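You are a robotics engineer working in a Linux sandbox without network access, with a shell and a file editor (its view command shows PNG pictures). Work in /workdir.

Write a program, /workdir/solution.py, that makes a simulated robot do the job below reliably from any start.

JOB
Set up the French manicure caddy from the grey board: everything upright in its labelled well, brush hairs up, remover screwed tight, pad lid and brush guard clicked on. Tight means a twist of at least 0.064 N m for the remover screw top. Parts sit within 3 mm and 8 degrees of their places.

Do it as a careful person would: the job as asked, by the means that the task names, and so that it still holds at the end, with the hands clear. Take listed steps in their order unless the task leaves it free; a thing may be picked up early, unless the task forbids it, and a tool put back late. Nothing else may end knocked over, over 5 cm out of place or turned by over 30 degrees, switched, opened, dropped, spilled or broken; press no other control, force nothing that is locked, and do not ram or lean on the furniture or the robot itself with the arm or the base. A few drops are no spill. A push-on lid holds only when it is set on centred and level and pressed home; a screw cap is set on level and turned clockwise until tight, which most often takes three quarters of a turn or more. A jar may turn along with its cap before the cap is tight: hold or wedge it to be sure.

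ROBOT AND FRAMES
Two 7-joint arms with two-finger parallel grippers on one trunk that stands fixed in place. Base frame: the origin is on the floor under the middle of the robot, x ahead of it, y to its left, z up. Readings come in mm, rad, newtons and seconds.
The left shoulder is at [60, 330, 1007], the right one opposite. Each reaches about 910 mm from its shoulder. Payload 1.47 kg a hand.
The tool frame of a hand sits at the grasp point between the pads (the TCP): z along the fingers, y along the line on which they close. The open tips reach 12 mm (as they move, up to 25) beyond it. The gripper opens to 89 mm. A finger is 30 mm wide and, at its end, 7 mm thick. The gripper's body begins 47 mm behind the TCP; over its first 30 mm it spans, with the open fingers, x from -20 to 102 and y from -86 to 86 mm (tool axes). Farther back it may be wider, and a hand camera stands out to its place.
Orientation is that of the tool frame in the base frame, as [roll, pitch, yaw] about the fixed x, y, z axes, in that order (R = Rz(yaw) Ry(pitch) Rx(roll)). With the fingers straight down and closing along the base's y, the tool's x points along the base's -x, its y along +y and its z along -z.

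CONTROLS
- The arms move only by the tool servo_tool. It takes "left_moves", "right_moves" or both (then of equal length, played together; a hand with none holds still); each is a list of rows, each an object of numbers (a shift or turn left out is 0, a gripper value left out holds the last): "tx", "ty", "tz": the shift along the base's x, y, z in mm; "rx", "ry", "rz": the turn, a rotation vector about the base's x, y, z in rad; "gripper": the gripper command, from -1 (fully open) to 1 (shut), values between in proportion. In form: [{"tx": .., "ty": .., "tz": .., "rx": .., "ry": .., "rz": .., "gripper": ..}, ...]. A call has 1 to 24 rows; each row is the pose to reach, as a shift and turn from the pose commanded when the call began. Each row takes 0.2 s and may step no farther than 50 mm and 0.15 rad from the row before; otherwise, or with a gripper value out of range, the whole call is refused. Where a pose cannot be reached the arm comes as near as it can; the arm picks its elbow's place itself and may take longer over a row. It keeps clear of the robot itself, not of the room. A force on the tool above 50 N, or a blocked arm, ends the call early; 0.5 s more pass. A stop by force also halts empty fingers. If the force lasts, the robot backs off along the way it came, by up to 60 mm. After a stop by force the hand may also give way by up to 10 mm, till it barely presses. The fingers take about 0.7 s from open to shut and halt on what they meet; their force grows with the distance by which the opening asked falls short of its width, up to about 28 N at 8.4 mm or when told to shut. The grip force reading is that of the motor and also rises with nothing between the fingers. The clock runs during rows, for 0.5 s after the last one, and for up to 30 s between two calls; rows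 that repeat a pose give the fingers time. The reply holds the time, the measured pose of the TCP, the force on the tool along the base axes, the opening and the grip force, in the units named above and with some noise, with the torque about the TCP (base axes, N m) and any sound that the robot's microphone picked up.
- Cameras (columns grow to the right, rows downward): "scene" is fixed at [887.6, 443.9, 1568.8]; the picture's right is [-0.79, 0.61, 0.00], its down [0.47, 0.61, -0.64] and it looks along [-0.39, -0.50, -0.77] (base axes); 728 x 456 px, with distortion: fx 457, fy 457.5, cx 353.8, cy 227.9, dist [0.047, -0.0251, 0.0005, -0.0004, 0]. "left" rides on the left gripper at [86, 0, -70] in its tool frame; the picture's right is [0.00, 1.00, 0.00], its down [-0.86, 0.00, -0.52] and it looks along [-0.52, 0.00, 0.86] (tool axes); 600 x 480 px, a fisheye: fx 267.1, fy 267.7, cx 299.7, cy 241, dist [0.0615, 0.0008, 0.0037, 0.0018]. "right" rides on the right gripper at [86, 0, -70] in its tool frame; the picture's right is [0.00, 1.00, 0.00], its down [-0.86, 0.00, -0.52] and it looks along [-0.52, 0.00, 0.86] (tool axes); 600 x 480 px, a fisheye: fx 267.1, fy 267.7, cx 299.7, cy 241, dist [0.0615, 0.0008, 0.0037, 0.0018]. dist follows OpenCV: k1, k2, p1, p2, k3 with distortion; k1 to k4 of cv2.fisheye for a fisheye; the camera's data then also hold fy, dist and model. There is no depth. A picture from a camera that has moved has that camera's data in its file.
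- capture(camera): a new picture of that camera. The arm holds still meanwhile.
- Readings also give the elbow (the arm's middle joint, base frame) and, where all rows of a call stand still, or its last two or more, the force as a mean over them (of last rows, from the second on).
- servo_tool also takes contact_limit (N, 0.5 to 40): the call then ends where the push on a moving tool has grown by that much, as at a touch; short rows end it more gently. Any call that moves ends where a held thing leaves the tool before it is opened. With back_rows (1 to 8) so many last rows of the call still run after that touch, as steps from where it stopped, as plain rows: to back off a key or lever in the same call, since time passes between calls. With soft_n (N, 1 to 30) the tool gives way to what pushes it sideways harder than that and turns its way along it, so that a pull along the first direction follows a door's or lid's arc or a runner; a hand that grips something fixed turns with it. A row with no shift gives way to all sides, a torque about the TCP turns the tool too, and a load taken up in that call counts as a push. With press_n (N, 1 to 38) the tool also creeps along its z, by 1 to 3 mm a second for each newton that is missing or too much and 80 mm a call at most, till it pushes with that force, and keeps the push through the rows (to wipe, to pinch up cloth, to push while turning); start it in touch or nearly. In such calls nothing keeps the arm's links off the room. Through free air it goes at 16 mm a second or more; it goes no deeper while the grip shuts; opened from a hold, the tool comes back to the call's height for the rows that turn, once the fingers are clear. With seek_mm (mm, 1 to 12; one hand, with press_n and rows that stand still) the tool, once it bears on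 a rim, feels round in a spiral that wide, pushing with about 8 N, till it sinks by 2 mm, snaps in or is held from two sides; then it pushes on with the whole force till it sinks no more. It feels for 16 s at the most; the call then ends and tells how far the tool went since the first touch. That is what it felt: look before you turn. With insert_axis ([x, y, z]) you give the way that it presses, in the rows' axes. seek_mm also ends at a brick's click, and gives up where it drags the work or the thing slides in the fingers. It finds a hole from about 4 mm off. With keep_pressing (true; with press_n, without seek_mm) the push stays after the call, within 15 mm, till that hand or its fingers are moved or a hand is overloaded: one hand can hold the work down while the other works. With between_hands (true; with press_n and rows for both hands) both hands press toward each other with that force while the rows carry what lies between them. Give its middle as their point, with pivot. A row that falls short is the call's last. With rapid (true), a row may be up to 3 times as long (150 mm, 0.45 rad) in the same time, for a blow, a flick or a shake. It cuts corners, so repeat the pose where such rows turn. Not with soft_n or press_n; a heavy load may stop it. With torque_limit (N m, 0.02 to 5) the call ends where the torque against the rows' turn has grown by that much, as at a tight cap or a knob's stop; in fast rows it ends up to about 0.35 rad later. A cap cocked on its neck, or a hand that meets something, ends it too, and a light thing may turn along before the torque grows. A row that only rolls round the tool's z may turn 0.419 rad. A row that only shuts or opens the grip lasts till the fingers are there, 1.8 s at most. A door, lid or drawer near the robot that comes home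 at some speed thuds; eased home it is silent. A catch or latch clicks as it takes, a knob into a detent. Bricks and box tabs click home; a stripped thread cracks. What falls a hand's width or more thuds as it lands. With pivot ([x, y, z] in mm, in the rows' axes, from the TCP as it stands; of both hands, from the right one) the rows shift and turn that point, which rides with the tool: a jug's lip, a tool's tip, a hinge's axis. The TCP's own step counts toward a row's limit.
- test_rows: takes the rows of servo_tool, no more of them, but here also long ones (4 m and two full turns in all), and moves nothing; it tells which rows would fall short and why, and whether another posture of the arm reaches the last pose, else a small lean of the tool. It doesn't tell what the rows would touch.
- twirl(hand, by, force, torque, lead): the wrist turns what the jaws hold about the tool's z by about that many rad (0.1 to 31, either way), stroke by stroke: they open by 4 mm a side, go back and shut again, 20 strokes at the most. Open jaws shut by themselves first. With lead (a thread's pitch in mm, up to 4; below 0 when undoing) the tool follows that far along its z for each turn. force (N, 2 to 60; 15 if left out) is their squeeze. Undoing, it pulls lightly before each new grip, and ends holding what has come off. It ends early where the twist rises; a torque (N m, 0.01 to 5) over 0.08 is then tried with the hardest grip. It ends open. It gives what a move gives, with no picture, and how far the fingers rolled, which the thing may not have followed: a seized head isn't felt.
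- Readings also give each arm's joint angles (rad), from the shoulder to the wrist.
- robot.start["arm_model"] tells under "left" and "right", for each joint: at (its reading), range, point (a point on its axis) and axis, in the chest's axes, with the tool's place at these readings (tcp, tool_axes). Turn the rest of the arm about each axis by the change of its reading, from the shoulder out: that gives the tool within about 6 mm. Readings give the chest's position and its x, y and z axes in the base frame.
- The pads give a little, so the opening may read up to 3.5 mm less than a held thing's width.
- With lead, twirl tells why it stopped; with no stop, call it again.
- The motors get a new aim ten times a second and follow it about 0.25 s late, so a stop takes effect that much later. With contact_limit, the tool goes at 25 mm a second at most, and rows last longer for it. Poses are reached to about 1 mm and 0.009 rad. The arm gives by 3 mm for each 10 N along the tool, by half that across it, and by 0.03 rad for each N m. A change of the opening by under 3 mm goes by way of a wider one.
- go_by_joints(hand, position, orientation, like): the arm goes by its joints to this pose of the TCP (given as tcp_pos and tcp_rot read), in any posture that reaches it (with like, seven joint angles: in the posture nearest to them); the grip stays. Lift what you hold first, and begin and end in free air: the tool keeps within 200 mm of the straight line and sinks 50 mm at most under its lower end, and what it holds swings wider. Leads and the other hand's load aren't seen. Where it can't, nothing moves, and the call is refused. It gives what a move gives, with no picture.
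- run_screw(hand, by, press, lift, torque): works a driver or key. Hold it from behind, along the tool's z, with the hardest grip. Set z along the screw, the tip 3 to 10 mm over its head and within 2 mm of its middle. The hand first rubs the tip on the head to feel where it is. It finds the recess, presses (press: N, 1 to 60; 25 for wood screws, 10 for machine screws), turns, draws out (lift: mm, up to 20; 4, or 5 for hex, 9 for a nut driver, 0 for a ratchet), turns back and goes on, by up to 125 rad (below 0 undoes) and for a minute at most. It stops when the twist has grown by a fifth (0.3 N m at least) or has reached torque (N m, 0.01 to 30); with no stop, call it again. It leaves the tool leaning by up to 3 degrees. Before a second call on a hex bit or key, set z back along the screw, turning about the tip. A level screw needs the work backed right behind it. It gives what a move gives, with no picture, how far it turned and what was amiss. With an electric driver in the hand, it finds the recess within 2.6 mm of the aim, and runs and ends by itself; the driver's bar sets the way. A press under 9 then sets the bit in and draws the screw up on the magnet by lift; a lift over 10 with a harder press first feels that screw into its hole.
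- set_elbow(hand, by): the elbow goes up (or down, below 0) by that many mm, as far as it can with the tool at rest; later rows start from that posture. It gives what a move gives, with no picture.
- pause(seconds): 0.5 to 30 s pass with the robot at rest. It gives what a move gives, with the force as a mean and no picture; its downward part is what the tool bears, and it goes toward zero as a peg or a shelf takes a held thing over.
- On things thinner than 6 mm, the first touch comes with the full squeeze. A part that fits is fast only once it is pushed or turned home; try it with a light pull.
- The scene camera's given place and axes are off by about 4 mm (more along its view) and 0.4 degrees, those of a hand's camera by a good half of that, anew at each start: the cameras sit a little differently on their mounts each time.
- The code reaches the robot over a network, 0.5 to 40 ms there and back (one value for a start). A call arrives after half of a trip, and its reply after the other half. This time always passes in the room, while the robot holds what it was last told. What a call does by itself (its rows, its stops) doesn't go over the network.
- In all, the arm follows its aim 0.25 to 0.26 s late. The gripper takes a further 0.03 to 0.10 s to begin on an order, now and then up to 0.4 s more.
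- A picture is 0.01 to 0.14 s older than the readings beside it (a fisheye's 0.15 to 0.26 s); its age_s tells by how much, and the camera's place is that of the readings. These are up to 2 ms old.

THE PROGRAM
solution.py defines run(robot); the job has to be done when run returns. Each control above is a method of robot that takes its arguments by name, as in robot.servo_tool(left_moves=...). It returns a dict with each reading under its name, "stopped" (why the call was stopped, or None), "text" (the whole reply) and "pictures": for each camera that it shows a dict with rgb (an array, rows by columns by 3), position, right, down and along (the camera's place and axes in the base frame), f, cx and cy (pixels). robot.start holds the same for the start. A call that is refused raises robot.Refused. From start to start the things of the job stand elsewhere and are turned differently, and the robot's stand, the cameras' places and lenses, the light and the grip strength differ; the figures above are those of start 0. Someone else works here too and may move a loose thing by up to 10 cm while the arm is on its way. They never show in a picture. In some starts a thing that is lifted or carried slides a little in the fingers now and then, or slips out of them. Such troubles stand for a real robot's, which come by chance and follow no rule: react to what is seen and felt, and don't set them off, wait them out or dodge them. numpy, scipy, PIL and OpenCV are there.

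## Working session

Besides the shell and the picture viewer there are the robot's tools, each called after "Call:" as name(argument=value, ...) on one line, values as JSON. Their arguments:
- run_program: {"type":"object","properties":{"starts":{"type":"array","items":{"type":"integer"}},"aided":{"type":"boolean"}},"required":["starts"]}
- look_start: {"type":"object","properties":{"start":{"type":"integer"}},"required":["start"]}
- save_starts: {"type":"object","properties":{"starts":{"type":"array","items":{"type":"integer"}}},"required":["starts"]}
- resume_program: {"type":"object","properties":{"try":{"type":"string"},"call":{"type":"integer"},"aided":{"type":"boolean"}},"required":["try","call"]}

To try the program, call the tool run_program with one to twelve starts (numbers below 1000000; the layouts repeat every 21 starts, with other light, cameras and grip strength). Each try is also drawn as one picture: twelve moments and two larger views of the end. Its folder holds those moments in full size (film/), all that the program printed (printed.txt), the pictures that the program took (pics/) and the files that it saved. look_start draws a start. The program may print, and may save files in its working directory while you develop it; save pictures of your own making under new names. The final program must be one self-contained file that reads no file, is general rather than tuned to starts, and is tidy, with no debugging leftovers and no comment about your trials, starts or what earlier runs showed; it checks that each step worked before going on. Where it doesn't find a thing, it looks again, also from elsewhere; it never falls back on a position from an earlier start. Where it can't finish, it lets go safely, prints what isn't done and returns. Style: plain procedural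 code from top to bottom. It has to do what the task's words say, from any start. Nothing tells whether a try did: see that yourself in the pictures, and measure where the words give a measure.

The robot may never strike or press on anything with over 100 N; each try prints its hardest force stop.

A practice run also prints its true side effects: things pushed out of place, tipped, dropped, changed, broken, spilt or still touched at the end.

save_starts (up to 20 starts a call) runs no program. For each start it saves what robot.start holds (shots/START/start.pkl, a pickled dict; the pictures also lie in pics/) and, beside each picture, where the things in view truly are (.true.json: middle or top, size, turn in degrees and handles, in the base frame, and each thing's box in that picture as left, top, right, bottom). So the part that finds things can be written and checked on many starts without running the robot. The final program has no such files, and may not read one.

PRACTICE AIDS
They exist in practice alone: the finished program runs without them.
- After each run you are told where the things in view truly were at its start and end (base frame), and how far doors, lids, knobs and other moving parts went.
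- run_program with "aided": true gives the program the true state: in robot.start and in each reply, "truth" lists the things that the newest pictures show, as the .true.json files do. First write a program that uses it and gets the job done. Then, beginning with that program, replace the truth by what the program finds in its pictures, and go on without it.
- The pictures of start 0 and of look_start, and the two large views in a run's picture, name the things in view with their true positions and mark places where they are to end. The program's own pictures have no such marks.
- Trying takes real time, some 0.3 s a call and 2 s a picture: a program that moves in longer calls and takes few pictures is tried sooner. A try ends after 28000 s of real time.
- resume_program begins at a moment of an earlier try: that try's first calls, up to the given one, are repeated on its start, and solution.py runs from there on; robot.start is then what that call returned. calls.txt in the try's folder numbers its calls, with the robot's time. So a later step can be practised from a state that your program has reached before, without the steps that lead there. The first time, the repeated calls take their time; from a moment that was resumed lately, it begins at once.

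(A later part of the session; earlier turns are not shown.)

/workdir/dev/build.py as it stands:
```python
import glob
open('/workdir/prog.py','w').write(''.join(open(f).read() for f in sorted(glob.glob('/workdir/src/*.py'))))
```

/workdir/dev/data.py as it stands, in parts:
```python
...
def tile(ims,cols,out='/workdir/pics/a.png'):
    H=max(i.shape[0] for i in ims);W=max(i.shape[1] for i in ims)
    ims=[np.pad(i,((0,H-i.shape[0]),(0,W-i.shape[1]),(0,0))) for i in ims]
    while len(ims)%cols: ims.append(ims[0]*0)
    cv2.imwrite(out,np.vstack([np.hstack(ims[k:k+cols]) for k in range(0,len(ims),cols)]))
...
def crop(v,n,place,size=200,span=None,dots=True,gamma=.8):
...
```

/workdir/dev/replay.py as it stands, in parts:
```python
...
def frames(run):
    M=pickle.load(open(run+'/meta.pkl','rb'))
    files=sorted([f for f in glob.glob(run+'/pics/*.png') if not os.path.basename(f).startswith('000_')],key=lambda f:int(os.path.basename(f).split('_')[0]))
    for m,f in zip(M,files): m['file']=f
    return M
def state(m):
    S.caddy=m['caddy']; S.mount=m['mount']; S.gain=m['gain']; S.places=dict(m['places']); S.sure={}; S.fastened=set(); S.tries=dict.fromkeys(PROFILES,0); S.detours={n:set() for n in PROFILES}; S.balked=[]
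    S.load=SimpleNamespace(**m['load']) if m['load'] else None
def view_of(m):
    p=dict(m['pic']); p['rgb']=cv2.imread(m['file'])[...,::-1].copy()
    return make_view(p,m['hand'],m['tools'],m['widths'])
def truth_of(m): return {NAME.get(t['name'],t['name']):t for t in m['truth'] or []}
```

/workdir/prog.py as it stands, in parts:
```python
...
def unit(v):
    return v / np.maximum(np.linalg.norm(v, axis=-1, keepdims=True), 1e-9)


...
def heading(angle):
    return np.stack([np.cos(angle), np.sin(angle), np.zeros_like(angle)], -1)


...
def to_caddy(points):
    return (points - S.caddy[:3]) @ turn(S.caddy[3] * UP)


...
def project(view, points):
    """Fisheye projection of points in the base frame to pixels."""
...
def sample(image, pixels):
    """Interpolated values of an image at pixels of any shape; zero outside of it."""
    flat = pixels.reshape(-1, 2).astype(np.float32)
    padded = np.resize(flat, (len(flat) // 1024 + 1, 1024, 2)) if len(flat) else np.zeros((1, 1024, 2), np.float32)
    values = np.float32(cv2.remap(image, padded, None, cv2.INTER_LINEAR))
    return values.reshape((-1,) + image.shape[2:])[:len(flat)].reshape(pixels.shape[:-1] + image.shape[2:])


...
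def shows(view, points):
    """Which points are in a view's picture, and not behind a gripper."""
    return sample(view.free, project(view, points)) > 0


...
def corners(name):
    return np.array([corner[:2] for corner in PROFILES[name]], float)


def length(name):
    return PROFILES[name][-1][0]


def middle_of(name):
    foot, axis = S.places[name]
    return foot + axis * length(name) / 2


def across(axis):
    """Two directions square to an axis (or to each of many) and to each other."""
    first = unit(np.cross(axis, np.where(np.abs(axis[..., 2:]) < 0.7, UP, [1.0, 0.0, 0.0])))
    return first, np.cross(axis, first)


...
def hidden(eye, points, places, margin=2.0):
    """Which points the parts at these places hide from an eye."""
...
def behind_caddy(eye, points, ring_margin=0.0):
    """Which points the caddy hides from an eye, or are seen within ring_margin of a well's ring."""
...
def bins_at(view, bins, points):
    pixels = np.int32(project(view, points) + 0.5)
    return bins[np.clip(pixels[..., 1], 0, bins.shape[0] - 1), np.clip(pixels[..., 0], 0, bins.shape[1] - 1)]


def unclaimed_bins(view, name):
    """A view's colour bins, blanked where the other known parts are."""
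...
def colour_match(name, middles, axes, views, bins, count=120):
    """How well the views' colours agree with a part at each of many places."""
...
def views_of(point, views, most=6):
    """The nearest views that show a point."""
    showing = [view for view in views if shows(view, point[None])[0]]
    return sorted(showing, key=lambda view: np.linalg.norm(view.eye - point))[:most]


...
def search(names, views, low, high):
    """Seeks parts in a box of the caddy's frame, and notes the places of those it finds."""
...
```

```bash
cd /workdir && ls dev runs runs/017* | head -120; cat dev/replay.py dev/wrap.py dev/t19.py dev/t21.py dev/t22.py dev/ed.py
```

```text
dev:
__pycache__
ba0.py
build.py
cal0.npy
cam0.py
data.py
drop.py
ed.py
ev.sh
ev2.sh
exp1.py
gm.py
lib0.py
replay.py
showv.py
src_v1
src_v2
t10.py
t11.py
t12.py
t13.py
t14.py
t15.py
t16.py
t17.py
t18.py
t19.py
t2.py
t20.py
t21.py
t22.py
t3.py
t4.py
t5.py
t6.py
t7.py
t8.py
t9.py
t_caddy.py
wrap.py

runs:
002_start1
004_start0
005_start0
006_start3
007_start3
008_start3
009_start3
010_start1
010_start2
011_start21
011_start22
011_start23
011_start25
011_start26
011_start27
011_start28
011_start29
012_start23
012_start26
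013_start42
013_start43
013_start45
013_start46
013_start48
013_start49
013_start50
013_start51
014_start0
015_start52
015_start53
015_start54
015_start55
015_start56
015_start57
015_start58
015_start59
016_start60
016_start61
016_start62
016_start64
016_start69
016_start70
016_start71
016_start72
017_start63
017_start65
017_start66
017_start67
017_start68
017_start73

runs/017_start63:
__pycache__
calls.txt
film
film.png
log.txt
meta.pkl
pics
printed.txt
prog_used.py
solution.py

runs/017_start65:
__pycache__
calls.txt
film
film.png
log.txt
meta.pkl
pics
printed.txt
prog_used.py
solution.py

runs/017_start66:
__pycache__
from data import *
def frames(run):
    M=pickle.load(open(run+'/meta.pkl','rb'))
    files=sorted([f for f in glob.glob(run+'/pics/*.png') if not os.path.basename(f).startswith('000_')],key=lambda f:int(os.path.basename(f).split('_')[0]))
    for m,f in zip(M,files): m['file']=f
    return M
def state(m):
    S.caddy=m['caddy']; S.mount=m['mount']; S.gain=m['gain']; S.places=dict(m['places']); S.sure={}; S.fastened=set(); S.tries=dict.fromkeys(PROFILES,0); S.detours={n:set() for n in PROFILES}; S.balked=[]
    S.load=SimpleNamespace(**m['load']) if m['load'] else None
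def view_of(m):
    p=dict(m['pic']); p['rgb']=cv2.imread(m['file'])[...,::-1].copy()
    return make_view(p,m['hand'],m['tools'],m['widths'])
def truth_of(m): return {NAME.get(t['name'],t['name']):t for t in m['truth'] or []}
"""Development wrapper: runs prog with logging."""
import sys,time,pickle,os,traceback,inspect,shutil,importlib.util
os.environ['OMP_NUM_THREADS']='1'; os.environ['OPENBLAS_NUM_THREADS']='1'
import numpy as np, cv2
cv2.setNumThreads(1)
np.set_printoptions(suppress=True,precision=2,linewidth=200)
def run(robot,patch=None):
    shutil.copy('/workdir/prog.py','prog_used.py')
    spec=importlib.util.spec_from_file_location('prog','prog_used.py'); P=importlib.util.module_from_spec(spec); spec.loader.exec_module(P)
    S=P.S; log=open('log.txt','w',buffering=1); meta=[]; N=[0]; t0=time.time()
    TR={}; NAME={'new white polish':'white polish','new pink polish':'pink polish','new top coat':'top coat','new base coat':'base coat','new remover':'remover','remover screw top':'screw top','pad tub lid':'pad lid','filbert brush':'brush'}
    def stack(): return '>'.join(f.name for f in traceback.extract_stack() if f.filename.endswith('prog_used.py') and f.name not in('run','work','call','play'))
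    call0=P.call
    def call(control,**k):
        N[0]+=1
        r=call0(control,**k); R=S.reply
        if control=='capture':
            meta.append(dict(n=N[0],hand=k['camera'],where=stack(),tools={h:P.tool(h) for h in P.HANDS},widths={h:P.opening(h) for h in P.HANDS},
              caddy=S.caddy,mount=dict(S.mount),gain=dict(S.gain),places=dict(S.places),load=S.load and dict(vars(S.load)),truth=r.get('truth'),pic={a:b for a,b in r['pictures'][k['camera']].items() if a!='rgb'}))
            pickle.dump(meta,open('meta.pkl','wb'))
            for t in r.get('truth') or []: TR[NAME.get(t['name'],t['name'])]=(N[0],np.round(t['centre']),round(t.get('tilt',0)))
            print('#%d capture %s %s'%(N[0],k['camera'],stack()),file=log)
        elif control=='test_rows':
            if 'every row' not in r['text']: print('#%d test %s'%(N[0],r['text'][:260].replace('\n',' ')),file=log)
        else:
            h='left' if 'left_moves' in k or k.get('hand')=='left' else 'right'; rows=k.get(h+'_moves',[])
            extra=[l for l in r['text'].split('\n') if not l.startswith(('left_','right_','chest','time_s','left joints','right joints'))]
            print('#%d t%.0f %s %s n%d p%s F%s Mz%.2f w%.1f %s %s'%(N[0],R['time_s'],h[0],stack(),len(rows),R[h+'_tcp_pos'],R[h+'_force'],R[h+'_moment'][2],R[h+'_grip_width'],{a:b for a,b in k.items() if 'moves' not in a} or '',' | '.join(extra).replace('the force on the tool changed by as much as was asked; the commanded pose now lies on the row\'s line, as far along as the tool got','TOUCH')[:300]),'q',np.round(R[h+'_joint angles'],2),file=log)
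        return r
    P.call=call
    def say(*a):
        print(*a,file=log)
    P.print=say
    def traced(name,fmt):
        f=getattr(P,name)
        def g(*a,**k):
            r=f(*a,**k)
            try: say('   ',name,fmt(r,*a))
            except Exception as e: say('   ',name,'?',e)
            return r
        setattr(P,name,g)
    traced('next_plan',lambda r: r and '%s %s %s cost %.1f pitch %.0f w%d pick %s put %s cpu %.0f'%(r.name,r.hand,r.purpose,r.cost,np.degrees(np.arctan2(r.hold[1][0],-r.hold[1][2])),r.width,r.pick,r.put,time.process_time()))
    traced('seen_home',lambda r,n,v:'%s %s'%(n,r))
    traced('search',lambda r,names,*a: '; '.join('%s %.2f'%(n,S.sure[n])+(' %s %s'%(P.middle_of(n).round(),S.places[n][1]) if n in S.places and len(names)<4 else '')+(' TRUE #%d %s tilt %d'%TR[n] if n in TR and len(names)<4 else '') for n in names))
    traced('measure_hold',lambda r,hands: '%s %s %s caddy %s'%(hands,*S.load.hold,S.caddy))
    traced('in_hand',lambda r,*a:'%s %s'%r)
    traced('lower',lambda r,hand,goal,d:'off %s'%(P.carried(hand)[0]-goal[0]))
    traced('examine',lambda r,n,pl,v,l=0:'%s %.2f moved %s tilt %.1f'%(n,r[1],(r[0][0]-pl[0]).round(1),np.degrees(np.arccos(min(1,r[0][1]@pl[1])))))
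    traced('watch',lambda r,h,*a:'%s %s'%(r,S.aim[h]))
    if patch: patch(P)
    try: P.run(robot)
    except Exception: traceback.print_exc(file=log); print(traceback.format_exc()[-600:])
    import resource; say('real %.0f cpu %.0f robot %.0f mem %d'%(time.time()-t0,time.process_time(),S.reply['time_s'],resource.getrusage(0).ru_maxrss/1000))
    print(''.join(open('log.txt').readlines()[-2:]))
from replay import *
import time
# search on the side views of logged runs: RUN [first last]
for run in sys.argv[1:]:
    M=frames(run); G=[m for m in M if m['gain']][0]; first=[m for m in M if 'pick_up' in m['where']][0]
    ms=[m for m in M if 'side_views' in m['where'] and m['n']<first['n']]
    ms=[m for m in ms if 'first_survey' in m['where']] if sum('first_survey' in m['where'] for m in ms)>=11 else ms[:13]
    state(G); S.places={}; V=[view_of(m) for m in ms]; T={}
    for m in ms: T.update(truth_of(m))
    t=time.time(); search(list(PROFILES),V,WORK_LOW,WORK_HIGH); o=[]
    for n in PROFILES:
        if n not in S.places: o.append('%s MISSING %.2f'%(n,S.sure[n])); continue
        p=S.places[n]; e=np.linalg.norm(p[0]+p[1]*length(n)/2-T[n]['centre']) if n in T else -1
        o.append(('%s %.2f'%(n[:7],S.sure[n]))+(' BAD(%.1f)'%(e) if e>2.2 or e<0 else ''))
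    print(run[-2:],len(V),'%.0fs'%(time.time()-t),'; '.join(o),flush=True)
from replay import *
# crops around true centres: RUN name first last [span]
ims=[]
args=sys.argv[1:]
while args:
    run,name,a,b=args[:4]; args=args[4:]; row=[]
    for m in frames('runs/'+run):
        if int(a)<=m['n']<=int(b) and name in truth_of(m):
            state(m); v=view_of(m); c=np.array(truth_of(m)[name]['centre'])
            if not shows(v,c[None])[0]: continue
            im=crop(v,name,(c-UP*length(name)/2,UP),200,45,False); cv2.putText(im,str(m['n']),(2,14),0,.5,(0,255,0),1); row.append((np.linalg.norm(v.eye-c),im))
    row=[im for d,im in sorted(row,key=lambda r:r[0])[:8]]
    ims+=row+[np.zeros((200,200,3),np.uint8)]*(8-len(row))
tile(ims,8)
from replay import *
from t15 import aligned
# support / colour of the at-home check, against the truth
R=[]
for run in sys.argv[1:]:
    M=frames(run); groups=[]
    for i,m in enumerate(M):
        k='check' if 'check_result' in m['where'] else 'inspect' if 'inspect_caddy' in m['where'] else 'seek' if 'seek' in m['where'] else None
        if k and groups and groups[-1][0]==k and groups[-1][2]==i-1 and len(groups[-1][1])<6 and (k!='check' or m['n']==M[i-1]['n']+1): groups[-1][1].append(m); groups[-1][2]=i
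        elif k: groups.append([k,[m],i,M[i-1]])
    nseek=0
    for k,ms,_,prev in groups:
        state(ms[0]); T={}
        for m in ms: T.update(truth_of(m))
        if k=='check':
            if not prev['load']: continue
            names=[prev['load']['name']]
        elif k=='inspect': names=[n for n in PROFILES if n in S.places and n not in('remover','pad tub','brush')]
        else:
            nseek+=1
            if nseek>25: continue
            names=[n for n in PROFILES if n not in S.places and (n in WELLS or CLOSURES[n][0] in S.places)]
        V=[view_of(m) for m in ms]; V=aligned(V) if k=='check' else V
        for n in names:
            if n not in T or (n in CLOSURES and CLOSURES[n][0] not in S.places): continue
            g=goal_of(n); c=g[0]+g[1]*length(n)/2; d=np.linalg.norm(c-T[n]['centre']); there=d<4.5 and T[n]['tilt']<6
            W=views_of(g[0],V) if k=='seek' else V
            if not W or (d>25 and k!='seek'): continue
            pl,merit=examine(n,g,W,(0,5,10,15)); cm=colour_match(n,(pl[0]+pl[1]*length(n)/2)[None],pl[1][None],W,[unclaimed_bins(v,n) for v in W])[0]
            R.append((n,k,there,merit-.4*np.clip(cm,-1,1),cm,is_near(pl,g,3.5),run[-2:],ms[0]['n'],d))
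pickle.dump(R,open('/tmp/t22_%s.pkl'%sys.argv[1][-2:],'wb'))
def edit(p,*pairs):
    s=open(p).read()
    for a,b in pairs:
        assert s.count(a)==1,(p,a,s.count(a)); s=s.replace(a,b)
    open(p,'w').write(s)
def between(p,a,b):
    s=open(p).read(); i=s.index(a); return s[i:s.index(b,i)] if b else s[i:]
```

```bash
cd /workdir && grep -n "search\|dip cup" runs/017_start66/log.txt | cut -c1-220 | sed -n 1,80p; cat dev/data.py; OMP_NUM_THREADS=1 python3 dev/t21.py 017_start66 "dip cup" 795 934
```

```text
80:    search remover 0.80; pad lid 0.73; pad tub 0.78; pink polish 0.73; top coat 0.67; base coat 0.70; white polish 0.77; brush 0.70; screw top 0.76; dip cup 0.82; brush guard 0.73
90:    examine dip cup 1.34 moved [ 0.  -0.1  0.4] tilt 0.2
96:    examine dip cup 1.28 moved [ 0.3 -0.2 -0. ] tilt 0.2
130:    search base coat 0.73 [428. -94. 800.] [0.01 0.02 1.  ] TRUE #113 [428. -94. 800.] tilt 0
139:    examine dip cup 1.26 moved [ 0.5 -0.2  0.3] tilt 0.4
146:    examine dip cup 1.26 moved [ 0.1 -0.2  0.1] tilt 0.3
225:    search pink polish 0.70 [558. 128. 780.] [-0.    1.    0.02] TRUE #179 [558. 128. 781.] tilt 90
268:    search white polish 0.71 [493. 197. 781.] [ 0.27 -0.96  0.01] TRUE #214 [493. 196. 781.] tilt 90
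276:    examine dip cup 1.15 moved [-0.3 -0.  -0.2] tilt 0.6
283:    examine dip cup 1.03 moved [-0.5  0.3  0.2] tilt 0.4
317:    search top coat 0.64 [402.  -7. 799.] [ 0.   -0.02  1.  ] TRUE #250 [402.  -6. 800.] tilt 0
324:    examine dip cup 1.04 moved [-0.3 -0.1 -0. ] tilt 0.3
331:    examine dip cup 1.01 moved [-0.5  0.1  0.3] tilt 0.8
503:    search remover 0.78 [405. -99. 787.] [-0.98 -0.22 -0.02] TRUE #385 [ 404. -100.  787.] tilt 90
726:    search pad tub 1.00 [ 523. -143.  806.] [0. 0. 1.] TRUE #599 [ 523. -140.  815.] tilt 30
927:    next_plan dip cup left home cost 0.0 pitch 0 w50 pick [387.41 -76.05 804.75  -0.87  -0.01   0.  ] put [521.19 -17.07 826.13  -0.7    0.     0.  ] cpu 142
928:dip cup: left hand, to its place
933:    examine dip cup -0.22 moved [-0.3 -0.1 -0.1] tilt 0.4
935:not where it was: dip cup
955:    examine dip cup -0.24 moved [-0.   0.2  1.1] tilt 0.0
956:    seen_home dip cup False
957:    search dip cup 0.42 [357. -60. 772.] [-0. -0.  1.] TRUE #813 [357. -60. 773.] tilt 0
975:    examine dip cup -0.27 moved [0.  0.2 0.7] tilt 0.5
976:    seen_home dip cup False
977:    search dip cup 0.56 [357. -60. 773.] [0.01 0.01 1.  ] TRUE #830 [357. -60. 773.] tilt 0
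978:    next_plan dip cup right home cost 0.0 pitch 0 w50 pick [357.27 -59.93 798.59   0.7   -0.01  -0.01] put [521.19 -17.07 826.13   0.52   0.     0.  ] cpu 152
979:dip cup: right hand, to its place
984:    examine dip cup 1.33 moved [-0.5  0.3  0.4] tilt 0.5
989:    examine dip cup 0.87 moved [-0.2  0.4  0.5] tilt 0.5
990:    examine dip cup 1.09 moved [-0.4  0.3  0.3] tilt 0.6
998:DROPPED dip cup at 2 of 11, from [-118.    9.   12.]
1020:    examine dip cup -0.30 moved [ 0.1 -0.  -0.2] tilt 0.2
1021:    seen_home dip cup False
1022:    search dip cup 0.38 [676. 199. 778.] [ 0.88 -0.01  0.47] TRUE #866 [354. -60. 773.] tilt 0
1040:    examine dip cup -0.28 moved [0.1 0.3 0.3] tilt 0.6
1041:    seen_home dip cup False
1042:    search dip cup 0.38 [676. 199. 778.] [ 0.88 -0.01  0.47] TRUE #883 [354. -60. 773.] tilt 0
1069:    examine dip cup -0.30 moved [-0.4  0.5 15.6] tilt 0.6
1070:    seen_home dip cup False
1071:    search dip cup 0.32 [681. 171. 773.] [-0.   -0.01  1.  ] TRUE #908 [354. -60. 773.] tilt 0
1098:    examine dip cup -0.25 moved [-0.2 -0.5 15.4] tilt 0.5
1099:    seen_home dip cup False
1100:    search dip cup 0.32 [681. 171. 773.] [-0.   -0.01  1.  ] TRUE #934 [354. -60. 773.] tilt 0
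1187:    search remover 0.75 [ 423. -244.  787.] [ 0.34 -0.94  0.  ] TRUE #1005 [ 423. -245.  787.] tilt 90
1235:    next_plan dip cup left home cost 3.0 pitch 0 w50 pick [681.12 170.21 798.67  -0.35   0.     0.01] put [520.47 -16.94 826.49  -0.87   0.     0.  ] cpu 209
1236:dip cup: left hand, to its place
1240:    examine dip cup 0.09 moved [ 1.   0.1 -0.6] tilt 0.1
1241:not where it was: dip cup
1260:    examine dip cup -0.31 moved [ 0.   0.1 -0.1] tilt 0.1
1261:    seen_home dip cup False
1262:    search dip cup 0.39 [677. 176. 781.] [ 0.39  0.65 -0.65] TRUE #1062 [354. -60. 773.] tilt 0
1280:    examine dip cup -0.29 moved [0.1 0.5 0.5] tilt 0.8
1281:    seen_home dip cup False
1282:    search dip cup 0.39 [677. 176. 781.] [ 0.39  0.65 -0.65] TRUE #1079 [354. -60. 773.] tilt 0
1309:    examine dip cup -0.29 moved [-0.1 -0.3  9.6] tilt 0.2
1310:    seen_home dip cup False
1311:    search dip cup 0.34 [726. -78. 776.] [-0.84  0.54  0.04] TRUE #1104 [354. -60. 773.] tilt 0
1338:    examine dip cup -0.25 moved [-1.  -0.6  9.7] tilt 0.2
1339:    seen_home dip cup False
1340:    search dip cup 0.37 [679. 110. 778.] [-0.99  0.   -0.13] TRUE #1130 [354. -60. 773.] tilt 0
1347:    next_plan dip cup left stand cost 10.5 pitch 70 w50 pick [658.68 110.47 794.14  -3.15   0.48  -0.  ] put [536.68 148.42 797.13  -1.57  -0.    -1.22] cpu 276
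1348:dip cup: left hand, to a free spot
1352:    examine dip cup 0.65 moved [-0.1 -0.8 -0.7] tilt 0.3
1356:    examine dip cup 0.69 moved [ 0.2 -0.1  0.3] tilt 0.2
1357:    examine dip cup 0.62 moved [-0.  -0.2  0.1] tilt 0.5
1363:the fingers did not hold the dip cup
1387:    examine dip cup -0.31 moved [-0.4 -0.   0. ] tilt 0.3
1388:    seen_home dip cup False
1389:    search dip cup 0.37 [678. 168. 776.] [-0.24 -0.2   0.95] TRUE #1173 [354. -60. 773.] tilt 0
1407:    examine dip cup -0.29 moved [-0.6  0.3  0.6] tilt 0.6
1408:    seen_home dip cup False
1409:    search dip cup 0.37 [678. 168. 776.] [-0.24 -0.2   0.95] TRUE #1190 [354. -60. 773.] tilt 0
1436:    examine dip cup -0.28 moved [-0.4  0.1  6.4] tilt 0.7
1437:    seen_home dip cup False
1438:    search dip cup 0.34 [726. -78. 773.] [ 0.03 -0.03  1.  ] TRUE #1215 [354. -60. 773.] tilt 0
1465:    examine dip cup -0.26 moved [-0.3  0.2 14.4] tilt 0.6
1466:    seen_home dip cup False
1467:    search dip cup 0.31 [681. 169. 774.] [ 0.01 -0.02  1.  ] TRUE #1241 [354. -60. 773.] tilt 0
1468:    next_plan dip cup left home cost 3.0 pitch 0 w50 pick [681.31 168.03 800.08  -0.52  -0.01   0.02] put [520.47 -16.94 826.49  -0.87   0.     0.  ] cpu 320
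1469:dip cup: left hand, to its place
import sys,pickle,json,glob,os; sys.path[:0]=['/workdir','/workdir/dev']
exec(open('/workdir/dev/build.py').read())
import prog; from prog import *
np.set_printoptions(suppress=True,precision=2,linewidth=170)
NAME={'new white polish':'white polish','new pink polish':'pink polish','new top coat':'top coat','new base coat':'base coat','new remover':'remover','remover screw top':'screw top','pad tub':'pad tub','pad tub lid':'pad lid','dip cup':'dip cup','brush guard':'brush guard','filbert brush':'brush'}
RUNS=sorted(glob.glob('/workdir/runs/011_start*'))
def load(run,mode=1):
    S.mount={h:np.zeros(6) for h in HANDS}; S.places={}
    V=[]
    for d in pickle.load(open(run+'/views.pkl','rb')):
        if d['cam']=='scene': continue
        tools=dict(d['tcp'])
        if mode==0:
            R=np.array([d['right'],d['down'],d['along']]).T@CAMERA_AXES.T; R=Rotation.from_matrix(R).as_matrix()
            tools[d['cam']]=(d['position']-R@CAMERA_AT,R)
        v=make_view(d,d['cam'],tools,d['width']); v.tag=d['tag']; V.append(v)
    T=json.load(open(run+'/truth.json')) if os.path.exists(run+'/truth.json') else {}
    return V,{NAME.get(k,k):t for k,t in T.items()}
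def tile(ims,cols,out='/workdir/pics/a.png'):
    H=max(i.shape[0] for i in ims);W=max(i.shape[1] for i in ims)
    ims=[np.pad(i,((0,H-i.shape[0]),(0,W-i.shape[1]),(0,0))) for i in ims]
    while len(ims)%cols: ims.append(ims[0]*0)
    cv2.imwrite(out,np.vstack([np.hstack(ims[k:k+cols]) for k in range(0,len(ims),cols)]))
def calibrated(run):
    """views of a survey run with the cameras calibrated (cached)"""
    V,T=load(run,1); f=run+'/cal.pkl'
    if os.path.exists(f): S.caddy,S.mount=pickle.load(open(f,'rb'))
    else:
        S.caddy=np.r_[np.array(T['caddy block']['centre'])+[0,0,15],0]
        fit_caddy([v for v in V if v.tag in('cal','survey','overview')],np.array([5,5,5,.05]),(8,6,3,2,2),np.array([1,1,1,2,2,2.])*.5)
        pickle.dump((S.caddy,S.mount),open(f,'wb'))
    for v in V: mount_camera(v,S.mount[v.hand])
    return V,T
def true_places(run,V,T):
    """places fitted from the truth's centres (cached)"""
    f=run+'/places.pkl'
    if os.path.exists(f): return pickle.load(open(f,'rb'))
    out={}
    for n in PROFILES:
        t=T[n]; c=np.array(t['centre']); tl=np.radians(t['tilt'])
        near=[v for v in V if np.linalg.norm(v.eye-c)<330 and sample(v.free,project(v,c[None]))[0]>0]
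        best=(None,-1)
        for a in (np.arange(24)*np.pi/12 if tl>.05 else [0.]):
            ax=np.sin(tl)*heading(np.float64(a))+np.cos(tl)*UP
            p=fit_part(n,(c-ax*length(n)/2,ax),near[-4:],1.,.15,(3,2))
            if p[1]>best[1]: best=p
        out[n]=fit_part(n,best[0],near,3.,.1)[0]
    pickle.dump(out,open(f,'wb')); return out
def crop(v,n,place,size=200,span=None,dots=True,gamma=.8):
    c=place[0]+place[1]*length(n)/2; u=project(v,c); P,Tn,O=part_outline(n,place,v.eye); uv=project(v,P)
    h=span or np.abs(uv-u).max()+7; k=size/2/h
    M=np.array([[k,0,size/2-k*u[0]],[0,k,size/2-k*u[1]]])
    im=cv2.warpAffine(np.uint8(255*(np.clip(v.image[...,::-1],0,255)/255)**gamma),M,(size,size),flags=cv2.INTER_CUBIC)
    if dots:
        for q in (uv-u)*k+size/2:
            if 0<=q.min() and q.max()<size-1: cv2.circle(im,(int(round(q[0])),int(round(q[1]))),1,(0,255,0),-1)
    return im
def offline_arm():
    st=pickle.load(open('/workdir/shots/0/start.pkl','rb'))
    S.chest=np.array(st['chest position']); S.model={h:{k:np.array(v) for k,v in st['arm_model'][h].items()} for h in HANDS}
    S.reply={h+'_joint angles':[0.1,-0.72,-0.31,2.44,-0.21,1.40,0.2] for h in HANDS}; S.aim={h:home_pose(h) for h in HANDS}
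    for h in HANDS: S.reply[h+'_joint angles']=foresee(h,np.tile(S.aim[h],(4,1)))[0][-1] if foresee(h,np.tile(S.aim[h],(4,1)))[0] else S.reply[h+'_joint angles']
    prog.reachable=lambda *a:True
```

View /workdir/pics/a.png

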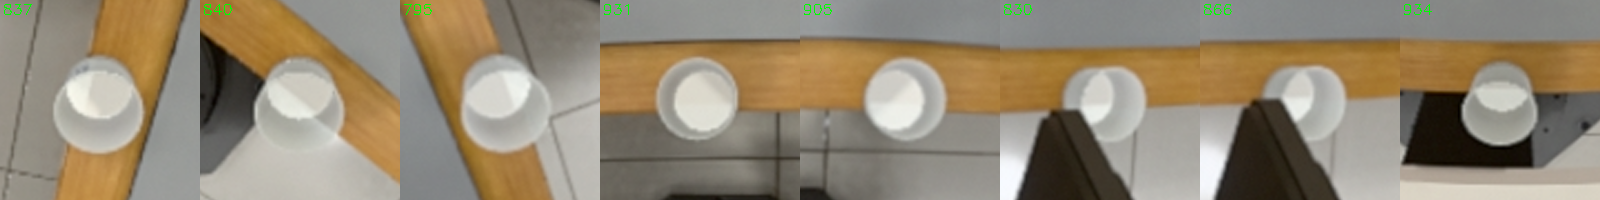

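```bash
cd /workdir && cat > dev/t23.py <<'E'
from replay import *
import time
# search for one part on logged seek views: RUN name first last [wide]
run,name,a,b=sys.argv[1:5]
M=[m for m in frames('runs/'+run) if int(a)<=m['n']<=int(b) and 'side_views' in m['where']]
state(M[0]); V=[view_of(m) for m in M]; T={}
for m in M: T.update(truth_of(m))
c=np.array(T[name]['centre']); print(len(V),'views; true',c,T[name]['tilt'],to_caddy(c))
f0=prog.identify
def ident(n,p,v,b):
    r=f0(n,p,v,b); mid=r[0][0]+r[0][1]*length(n)/2
    cm=colour_match(n,mid[None],r[0][1][None],v,b)[0]
    print('  peak',to_caddy(p).round(),'%.2f'%r[1],'cm %.2f'%cm,'d %.1f'%np.linalg.norm(mid-c),r[0][1]); return r
prog.identify=ident
box=(WORK_LOW-[0,90,0],WORK_HIGH+[20,90,40]) if len(sys.argv)>5 else (WORK_LOW,WORK_HIGH)
S.tries[name]=1
search([name],V,*box); print(S.sure)
S.places.pop(name,None)
near=views_of(c,V); bins=[unclaimed_bins(v,name) for v in V]
print('odds at truth',[round(float(v.odds[TELLTALE[name][1]][bins_at(v,b,c[None])][0]),1) for v,b in zip(V,bins)])
ident(name,c,near,[unclaimed_bins(v,name) for v in near])
E
for r in "850 866" "850 883" "850 908 w" "850 934 w"; do OMP_NUM_THREADS=1 python3 dev/t23.py 017_start66 "dip cup" $r; done
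```

```text
5 views; true [354. -60. 773.] 0 [-193.18  -10.    -23.08]
  peak [106. 204.  26.] 0.29 cm 1.41 d 403.6 [-0.2   0.57 -0.8 ]
  peak [107. 169.  26.] 0.28 cm 1.45 d 363.2 [0.19 0.9  0.4 ]
  peak [106. 236.  26.] 0.30 cm 1.62 d 406.9 [-0.08  0.81  0.58]
  peak [ 96. 205.  58.] 0.31 cm 1.51 d 393.1 [ 0.92 -0.39 -0.06]
  peak [106. 267.  26.] 0.38 cm 1.26 d 413.5 [ 0.88 -0.01  0.47]
  peak [ 96. 247.  51.] 0.25 cm 1.40 d 414.0 [-0.72 -0.28 -0.64]
{'dip cup': np.float64(0.3794771252648929)}
odds at truth [0.0, 0.0, 0.3, -0.3, -0.0]
  peak [-193.  -10.  -23.] 0.55 cm 0.51 d 1.0 [0.01 0.04 1.  ]
10 views; true [354. -60. 773.] 0 [-193.18  -10.    -23.08]
  peak [106. 204.  26.] 0.29 cm 1.41 d 403.6 [-0.2   0.57 -0.8 ]
  peak [107. 169.  26.] 0.28 cm 1.45 d 363.2 [0.19 0.9  0.4 ]
  peak [106. 236.  26.] 0.30 cm 1.62 d 406.9 [-0.08  0.81  0.58]
  peak [ 96. 205.  58.] 0.31 cm 1.51 d 393.1 [ 0.92 -0.39 -0.06]
  peak [106. 267.  26.] 0.38 cm 1.26 d 413.5 [ 0.88 -0.01  0.47]
  peak [ 96. 247.  51.] 0.25 cm 1.40 d 414.0 [-0.72 -0.28 -0.64]
{'dip cup': np.float64(0.3794771252648929)}
odds at truth [0.0, 0.0, 0.3, -0.3, -0.0, 0.0, -0.6, -0.1, -0.2, 0.0]
  peak [-193.  -10.  -23.] 0.43 cm 0.37 d 0.9 [ 0.02 -0.01  1.  ]
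18 views; true [354. -60. 773.] 0 [-193.18  -10.    -23.08]
  peak [127. 160. -23.] 0.29 cm 1.09 d 369.8 [-0.01  0.04  1.  ]
  peak [128. 132. -33.] 0.30 cm 1.17 d 364.3 [0.01 0.93 0.36]
  peak [128. 188. -30.] 0.24 cm 0.99 d 368.9 [-0.26  0.49  0.83]
  peak [128. 220. -33.] 0.32 cm 1.08 d 400.2 [-0.   -0.01  1.  ]
  peak [127. 185.   9.] 0.30 cm 1.05 d 370.9 [0.01 0.09 1.  ]
  peak [128. 247. -26.] 0.30 cm 1.03 d 400.3 [ 0. -0.  1.]
{'dip cup': np.float64(0.32140918359021775)}
odds at truth [0.0, 0.0, 0.3, -0.3, -0.0, 0.0, -0.6, -0.1, -0.2, 0.0, 0.0, 0.0, 0.2, 0.0, 0.2, -0.1, 1.6, 0.0]
  peak [-193.  -10.  -23.] 0.51 cm 0.48 d 0.4 [0.   0.01 1.  ]
26 views; true [354. -60. 773.] 0 [-193.18  -10.    -23.08]
  peak [128. 157. -23.] 0.30 cm 1.07 d 368.7 [-0.01 -0.04  1.  ]
  peak [127. 128. -33.] 0.25 cm 1.14 d 363.5 [0.41 0.84 0.35]
  peak [127. 185. -30.] 0.27 cm 1.00 d 370.6 [ 0.   -0.02  1.  ]
  peak [128. 318. -33.] 0.25 cm 1.02 d 441.1 [-0.07  0.92  0.39]
  peak [127. 185.   9.] 0.29 cm 0.89 d 371.4 [-0.01  0.    1.  ]
  peak [128. 220. -33.] 0.32 cm 1.08 d 400.2 [-0.   -0.01  1.  ]
{'dip cup': np.float64(0.32140918359021775)}
odds at truth [0.0, 0.0, 0.3, -0.3, -0.0, 0.0, -0.6, -0.1, -0.2, 0.0, 0.0, 0.0, 0.2, 0.0, 0.2, -0.1, 1.6, 0.0, 0.0, 0.0, 0.0, 0.0, -0.0, 0.0, 1.5, -0.3]
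  peak [-193.  -10.  -23.] 0.58 cm 0.50 d 0.4 [-0. -0.  1.]
```

```bash
cd /workdir && grep -n "DROPPED\|search" runs/017_start68/log.txt | cut -c1-200 | sed -n 1,60p | grep -i "screw\|guard"; grep -n "DROPPED\|search" runs/017_start73/log.txt | cut -c1-200 | grep -i "tub\|brush" | head -20; grep -n "DROPPED\|search" runs/017_start65/log.txt | cut -c1-200 | grep -i "guard"| head -8; cat dev/t18.py; cat dev/t20.py
```

```text
85:    search remover 0.71; pad lid 0.81; pad tub 0.82; pink polish 0.75; top coat 0.74; base coat 0.74; white polish 0.75; brush 0.65; screw top 0.86; dip cup 0.84; brush guard 0.73
171:    search brush guard 0.69 [615. 160. 771.] [-0.26  0.96  0.01] TRUE #151 [614. 159. 772.] tilt 89
1119:DROPPED screw top at 5 of 13, from [-82.  92.  92.]
1146:    search screw top 0.49 [604. 120. 779.] [0.15 0.98 0.16] TRUE #935 [605. 119. 779.] tilt 90
1169:    search screw top 0.72 [604. 119. 779.] [1.   0.07 0.02] TRUE #955 [605. 119. 779.] tilt 90
1233:    search screw top 0.70 [573. -20. 778.] [-0.36 -0.93 -0.03] TRUE #1005 [573. -20. 779.] tilt 90
1367:    search screw top 0.78 [577. -18. 775.] [ 0.03 -0.05  1.  ] TRUE #1111 [577. -19. 775.] tilt 180
1460:    search screw top 0.78 [576. -19. 775.] [ 0.04 -0.03  1.  ] TRUE #1183 [576. -19. 775.] tilt 180
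1553:    search screw top 0.74 [576. -18. 775.] [ 0.01 -0.05  1.  ] TRUE #1257 [576. -19. 775.] tilt 180
1647:    search screw top 0.78 [574. -17. 775.] [ 0.02 -0.04  1.  ] TRUE #1331 [575. -18. 775.] tilt 180
1740:    search screw top 0.74 [576. -17. 775.] [ 0.02 -0.05  1.  ] TRUE #1402 [576. -17. 775.] tilt 180
79:    search remover 0.78; pad lid 0.84; pad tub 0.74; pink polish 0.76; top coat 0.75; base coat 0.72; white polish 0.80; brush 0.71; screw top 0.81; dip cup 0.83; brush guard 0.75
598:DROPPED pad tub at 8 of 10, from [-24. -93.  22.]
624:    search pad tub 0.72 [394. -13. 793.] [ 1. -0.  0.] TRUE #487 [393. -13. 794.] tilt 90
792:DROPPED brush at 20 of 22, from [-25. -26.  23.]
816:    search brush 0.69 [518. 100. 800.] [ 0.96 -0.29  0.01] TRUE #634 [517. 100. 801.] tilt 89
80:    search remover 0.77; pad lid 0.80; pad tub 0.79; pink polish 0.73; top coat 0.60; base coat 0.70; white polish 0.78; brush 0.68; screw top 0.84; dip cup 0.84; brush guard 0.74
1262:DROPPED brush guard at 16 of 21, from [-21.  -5. 153.]
1286:    search brush guard 0.04 TRUE #1037 [536.  94. 819.] tilt 0
1306:    search brush guard 0.18 TRUE #1054 [536.  94. 819.] tilt 0
1335:    search brush guard 0.22 TRUE #1079 [536.  94. 819.] tilt 0
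1364:    search brush guard 0.20 TRUE #1105 [536.  94. 819.] tilt 0
1414:    search brush guard 0.04 TRUE #1138 [536.  94. 819.] tilt 0
1435:    search brush guard 0.24 TRUE #1156 [536.  94. 819.] tilt 0
from replay import *
def hues(view,pts):
    r,g,b=(sample(view.image,project(view,pts))*S.gain[view.hand]).T; l=(r+g+b)/3+15
    return np.stack([np.log(l/115),(r-g)/l,(b-g)/l],1)
for run in sorted(glob.glob('runs/01[345]_start*')):
    if not os.path.exists(run+'/meta.pkl'): continue
    try: M=frames(run)
    except Exception as e: continue
    G=[m for m in M if m['gain']]
    if not G: continue
    ms=[m for m in M if 'side_views' in m['where']][:14]
    side=[];top=[];wood=[];c=None
    for m in ms:
        T=truth_of(m)
        if 'brush guard' not in T: continue
        state(G[0]); v=view_of(m); c=np.array(T['brush guard']['centre']); pl=(c-23*UP,UP)
        if np.linalg.norm(v.eye-c)>330: continue
        p,n,col=surface_points('brush guard',400); w=pl[0]+p
        f=(n*unit(v.eye-w)).sum(1); ok=(f>.5)&shows(v,w)
        h=hues(v,w); side+=list(h[ok&(abs(n[:,2])<.5)]); top+=list(h[ok&(n[:,2]>.5)])
        ring=pl[0]+25*heading(np.arange(20)*.314); wood+=list(hues(v,ring[shows(v,ring)]))
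    if len(side)>5: print(run[5:],to_caddy(c).round(),'side',np.median(side,0),np.std(side,0),'top',np.median(top,0) if top else '', 'around',np.median(wood,0))
from replay import *
import time
offline_arm()
# planner on fallen parts: RUN seed names...
run=sys.argv[1]; rng=np.random.default_rng(int(sys.argv[2])); M=frames(run)
for name in sys.argv[3:]:
  ms=[m for m in M if m['load'] and m['load']['name']==name]
  for trial in range(4):
    state(ms[0]); S.load=None; S.fastened=set(CLOSURES)-{name}
    S.fastened={n for n in S.fastened if is_near(S.places[n],goal_of(n))}
    flip=trial==3 and name in('screw top','dip cup','pad lid','brush guard','pad tub')
    H=height_map((name,))[...,1]
    while 1:
        c=from_caddy([rng.uniform(-160,40),rng.uniform(-330,330),0]); ax=-UP if flip else heading(rng.uniform(0,7))
        f=c-ax*length(name)/2; f=f-UP*air_under(name,f[None],ax[None])[0]
        if H[map_cells(part_points(name,(f,ax),300))].max()<S.caddy[2]-28 and ground(c[None])[0]>S.caddy[2]-31: break
    S.places[name]=(f,ax); o=[]; t=time.time()
    for k in range(4):
        p=best_plan(name,25)
        if not p: o.append('NONE'); break
        o.append('%s %s c%.1f p%.0f w%d s%d'%(p.purpose,p.hand[0],p.cost,np.degrees(np.arctan2(p.hold[1][0],-p.hold[1][2])),p.width,p.sink))
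        S.places[name]=p.goal; S.detours[name].add(p.purpose)
        if p.purpose=='home': break
    print(run[-2:],'%-11s'%name,to_caddy(c)[:2].round(),'FLIP' if flip else '%4.0f'%np.degrees(bearing(ax)),'%.0fs'%(time.time()-t),' > '.join(o),flush=True)
```

```bash
cd /workdir && OMP_NUM_THREADS=1 python3 dev/t21.py 017_start68 "screw top" 1095 1135 017_start68 "screw top" 0 80 017_start65 "brush guard" 1020 1105 017_start73 "pad tub" 470 500
```

```text
(no output)
```

View /workdir/pics/a.png

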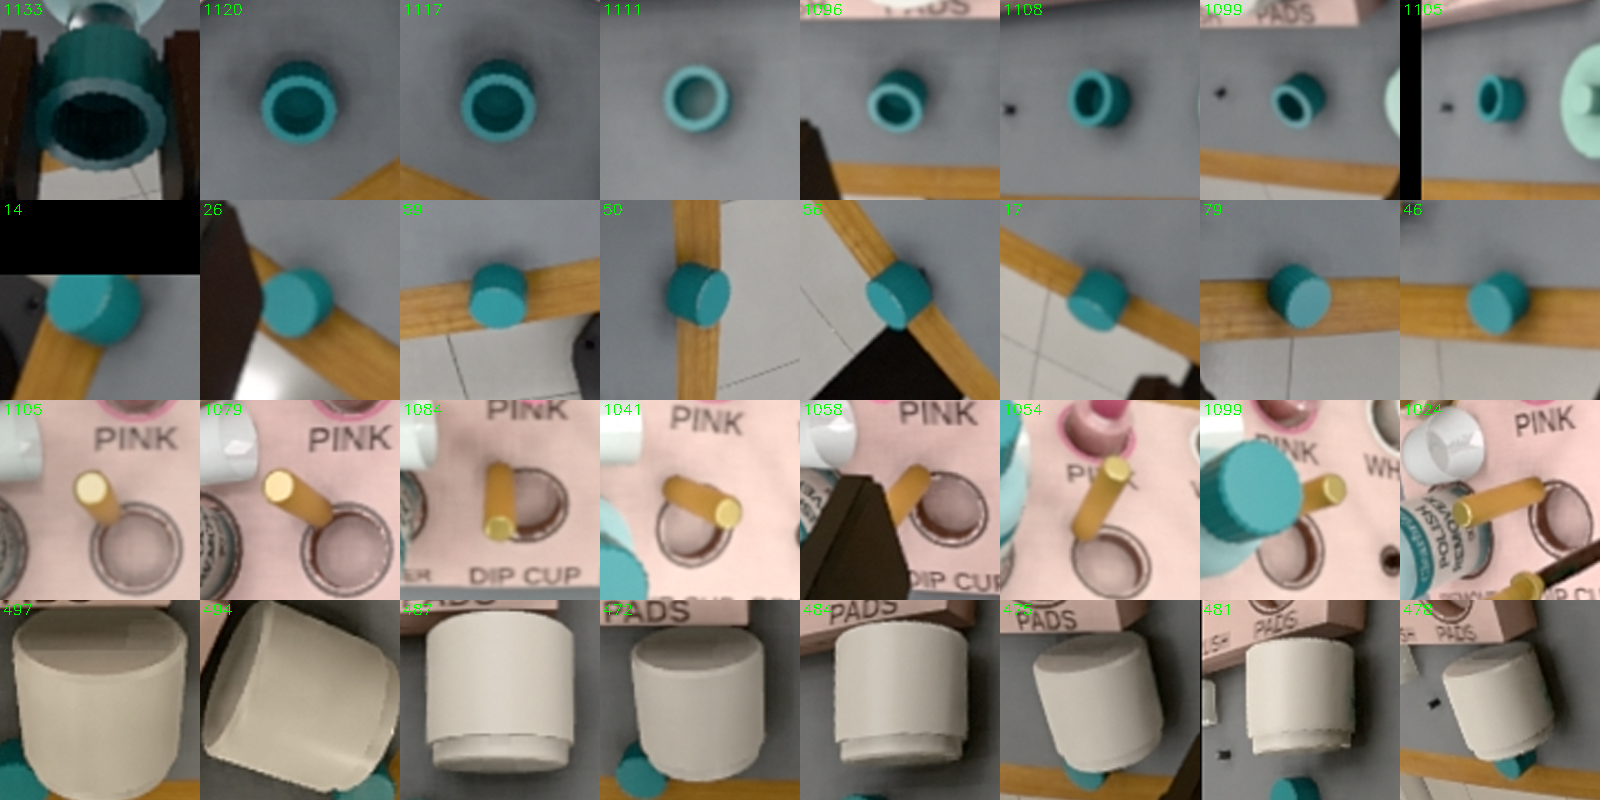

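```bash
cd /workdir && for s in 63 66 67 68 73; do echo $s; grep -n "DROPPED brush guard\|search.*brush guard" runs/017_start$s/log.txt | cut -c1-160 | tail -n +2 | head -5; done
cat > dev/t24.py <<'E'
from replay import *
# views of a lying part sorted by how much they look along it: RUN name first last
ims=[]; args=sys.argv[1:]
while args:
    run,name,a,b=args[:4]; args=args[4:]; row=[]; M=frames('runs/'+run)
    pl=[m['places'][name] for m in M if name in m['places'] and m['n']>=int(a) and abs(m['places'][name][1][2])<.3][0]
    for m in M:
        if int(a)<=m['n']<=int(b) and name in truth_of(m):
            state(m); v=view_of(m); c=np.array(truth_of(m)[name]['centre'])
            if not shows(v,c[None])[0] or np.linalg.norm(v.eye-c)>340: continue
            al=unit(v.eye-c)@pl[1]
            im=crop(v,name,(c-UP*length(name)/2,UP),200,36,False); cv2.putText(im,'%d %.2f'%(m['n'],al),(2,14),0,.5,(0,255,0),1); row.append((al,im))
    row=[im for d,im in sorted(row,key=lambda r:r[0])]; row=row if len(row)<=8 else row[:4]+row[-4:]
    ims+=row+[np.zeros((200,200,3),np.uint8)]*(8-len(row))
tile(ims,8)
E
OMP_NUM_THREADS=1 python3 dev/t24.py 017_start68 "brush guard" 130 900
```

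```text
63
1246:DROPPED brush guard at 9 of 18, from [-50.  46.  94.]
1272:    search brush guard 0.55 [555.   3. 770.] [1.   0.   0.02] TRUE #1000 [554.   4. 772.] tilt 90
66
2660:DROPPED brush guard at 11 of 15, from [-24. -25. 154.]
2684:    search brush guard 0.15 TRUE #2241 [497. -41. 819.] tilt 0
2704:    search brush guard 0.08 TRUE #2258 [497. -41. 819.] tilt 0
2733:    search brush guard 0.07 TRUE #2283 [497. -41. 819.] tilt 0
2762:    search brush guard 0.07 TRUE #2309 [497. -41. 819.] tilt 0
67
1094:DROPPED brush guard at 7 of 17, from [ -32. -123.   90.]
1118:    search brush guard 0.78 [662. -57. 789.] [ 0.   -0.01  1.  ] TRUE #884 [662. -57. 789.] tilt 0
68
171:    search brush guard 0.69 [615. 160. 771.] [-0.26  0.96  0.01] TRUE #151 [614. 159. 772.] tilt 89
73
```

View /workdir/pics/a.png

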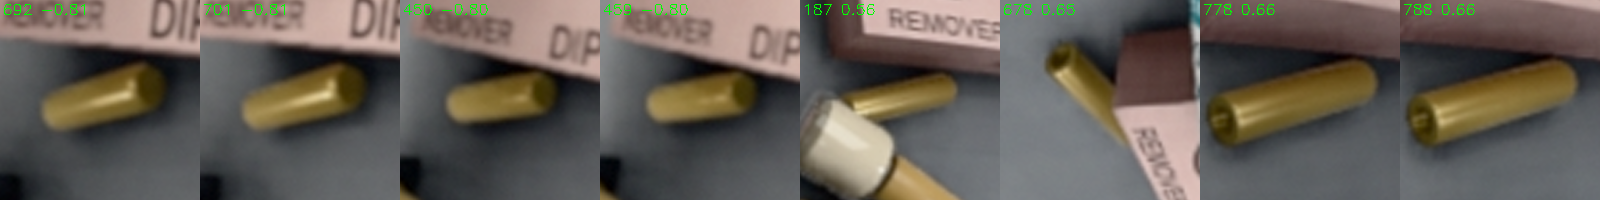

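```bash
cd /workdir && cat > dev/t25.py <<'E'
from replay import *
def mottle(name,place,view,share):
    foot,axis=place; facing=unit(view.eye-foot)@axis
    steps=np.arange(40)
    disc=(share*corners(name)[1,1]*np.sqrt((steps+.5)/40))[:,None]*heading(steps*2.39996)[:,:2]@np.array(across(axis))
    face=foot+disc+(facing>0)*length(name)*axis
    others={k:v for k,v in S.places.items() if k!=name}
    if abs(facing)>.35 and shows(view,face).all() and not hidden(view.eye,face,others).any() and not behind_caddy(view.eye,face).any():
        return facing,np.std(np.log(sample(view.image,project(view,face)).sum(1)+30))
from collections import defaultdict
for name,share in(('screw top',.85),('brush guard',.7)):
  for run in sorted(glob.glob('runs/01[67]_start*')):
    D=defaultdict(list)
    for m in frames(run):
        if name in m['places'] and name in truth_of(m) and m['gain'] and not (m['load'] and m['load']['name']==name):
            state(m); pl=m['places'][name]; T=truth_of(m)[name]
            if np.linalg.norm(middle_of(name)-T['centre'])>2.5 or T['centre'][2]>830: continue
            eye=m['tools'][m['hand']][0]+m['tools'][m['hand']][1]@CAMERA_AT; d=np.linalg.norm(eye-pl[0])
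            if d>300 or (d>200 and m['n']%3 and T['tilt']<10): continue
            v=view_of(m); r=mottle(name,pl,v,share)
            if r: D[(round(T['tilt']/90),tuple(np.round(pl[1]).astype(int)) if round(T['tilt']/90)==1 else 0,r[0]>0,d<200)].append(r[1])
    print(name,run[-2:],'; '.join('%s %s %s %s n%d %.2f/%.2f/%.2f'%(k[0],''.join(map(str,k[1])) if k[1] else '','top' if k[2] else 'foot','near' if k[3] else 'far',len(x),min(x),np.median(x),max(x)) for k,x in sorted(D.items(),key=str)),flush=True)
E
OMP_NUM_THREADS=1 python3 dev/t25.py
```

```text
screw top 60 0  top far n6 0.01/0.01/0.04; 0  top near n2 0.03/0.04/0.04
screw top 61 
screw top 62 0  top far n1 0.02/0.02/0.02; 0  top near n2 0.03/0.04/0.04
screw top 64 0  top far n2 0.03/0.03/0.04
screw top 69 0  top far n4 0.01/0.01/0.02; 0  top near n4 0.02/0.02/0.02
screw top 70 0  top far n2 0.02/0.02/0.03; 0  top near n7 0.03/0.03/0.04
screw top 71 0  top far n4 0.01/0.02/0.03; 0  top near n1 0.04/0.04/0.04
screw top 72 0  top far n4 0.02/0.02/0.08; 0  top near n2 0.02/0.02/0.02
screw top 63 0  top far n2 0.01/0.01/0.01; 0  top near n4 0.03/0.03/0.03
screw top 65 0  top far n4 0.01/0.01/0.02
screw top 66 0  top far n16 0.01/0.02/0.12; 0  top near n2 0.03/0.04/0.04
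screw top 67 0  top far n9 0.01/0.02/0.04; 0  top near n2 0.04/0.08/0.12
screw top 68 0  top far n27 0.01/0.01/0.05; 0  top near n2 0.03/0.04/0.06; 1 0-10 top far n2 0.15/0.17/0.20; 1 010 top far n1 0.16/0.16/0.16; 1 010 top near n1 0.20/0.20/0.20; 1 100 top far n1 0.13/0.13/0.13; 2  top far n27 0.26/0.41/0.61; 2  top near n4 0.38/0.42/0.53
screw top 73 0  top far n7 0.01/0.02/0.03; 0  top near n4 0.02/0.02/0.05
brush guard 60 0  top far n6 0.02/0.06/0.08; 0  top near n4 0.05/0.06/0.07
brush guard 61 0  top far n2 0.07/0.09/0.11; 0  top near n1 0.10/0.10/0.10
brush guard 62 0  top far n4 0.04/0.06/0.08
brush guard 64 0  top far n3 0.07/0.08/0.09; 0  top near n8 0.03/0.07/0.14
brush guard 69 0  top far n7 0.04/0.07/0.13
brush guard 70 0  top far n3 0.05/0.06/0.06
brush guard 71 0  top far n5 0.07/0.09/0.10; 0  top near n2 0.13/0.14/0.14
brush guard 72 0  top far n5 0.05/0.06/0.22; 0  top near n1 0.14/0.14/0.14
brush guard 63 0  top far n19 0.03/0.06/0.14; 0  top near n2 0.09/0.09/0.10
brush guard 65 0  top far n8 0.03/0.04/0.09
brush guard 66 0  top far n24 0.02/0.04/0.10; 0  top near n9 0.05/0.06/0.08
brush guard 67 0  top far n13 0.04/0.06/0.10; 0  top near n2 0.03/0.05/0.08
brush guard 68 0  top far n2 0.03/0.04/0.06; 1 010 foot far n20 0.06/0.10/0.31; 1 010 foot near n5 0.06/0.11/0.15; 1 010 top far n10 0.18/0.21/0.33
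brush guard 73 0  top far n18 0.03/0.06/0.14; 0  top near n1 0.07/0.07/0.07
```

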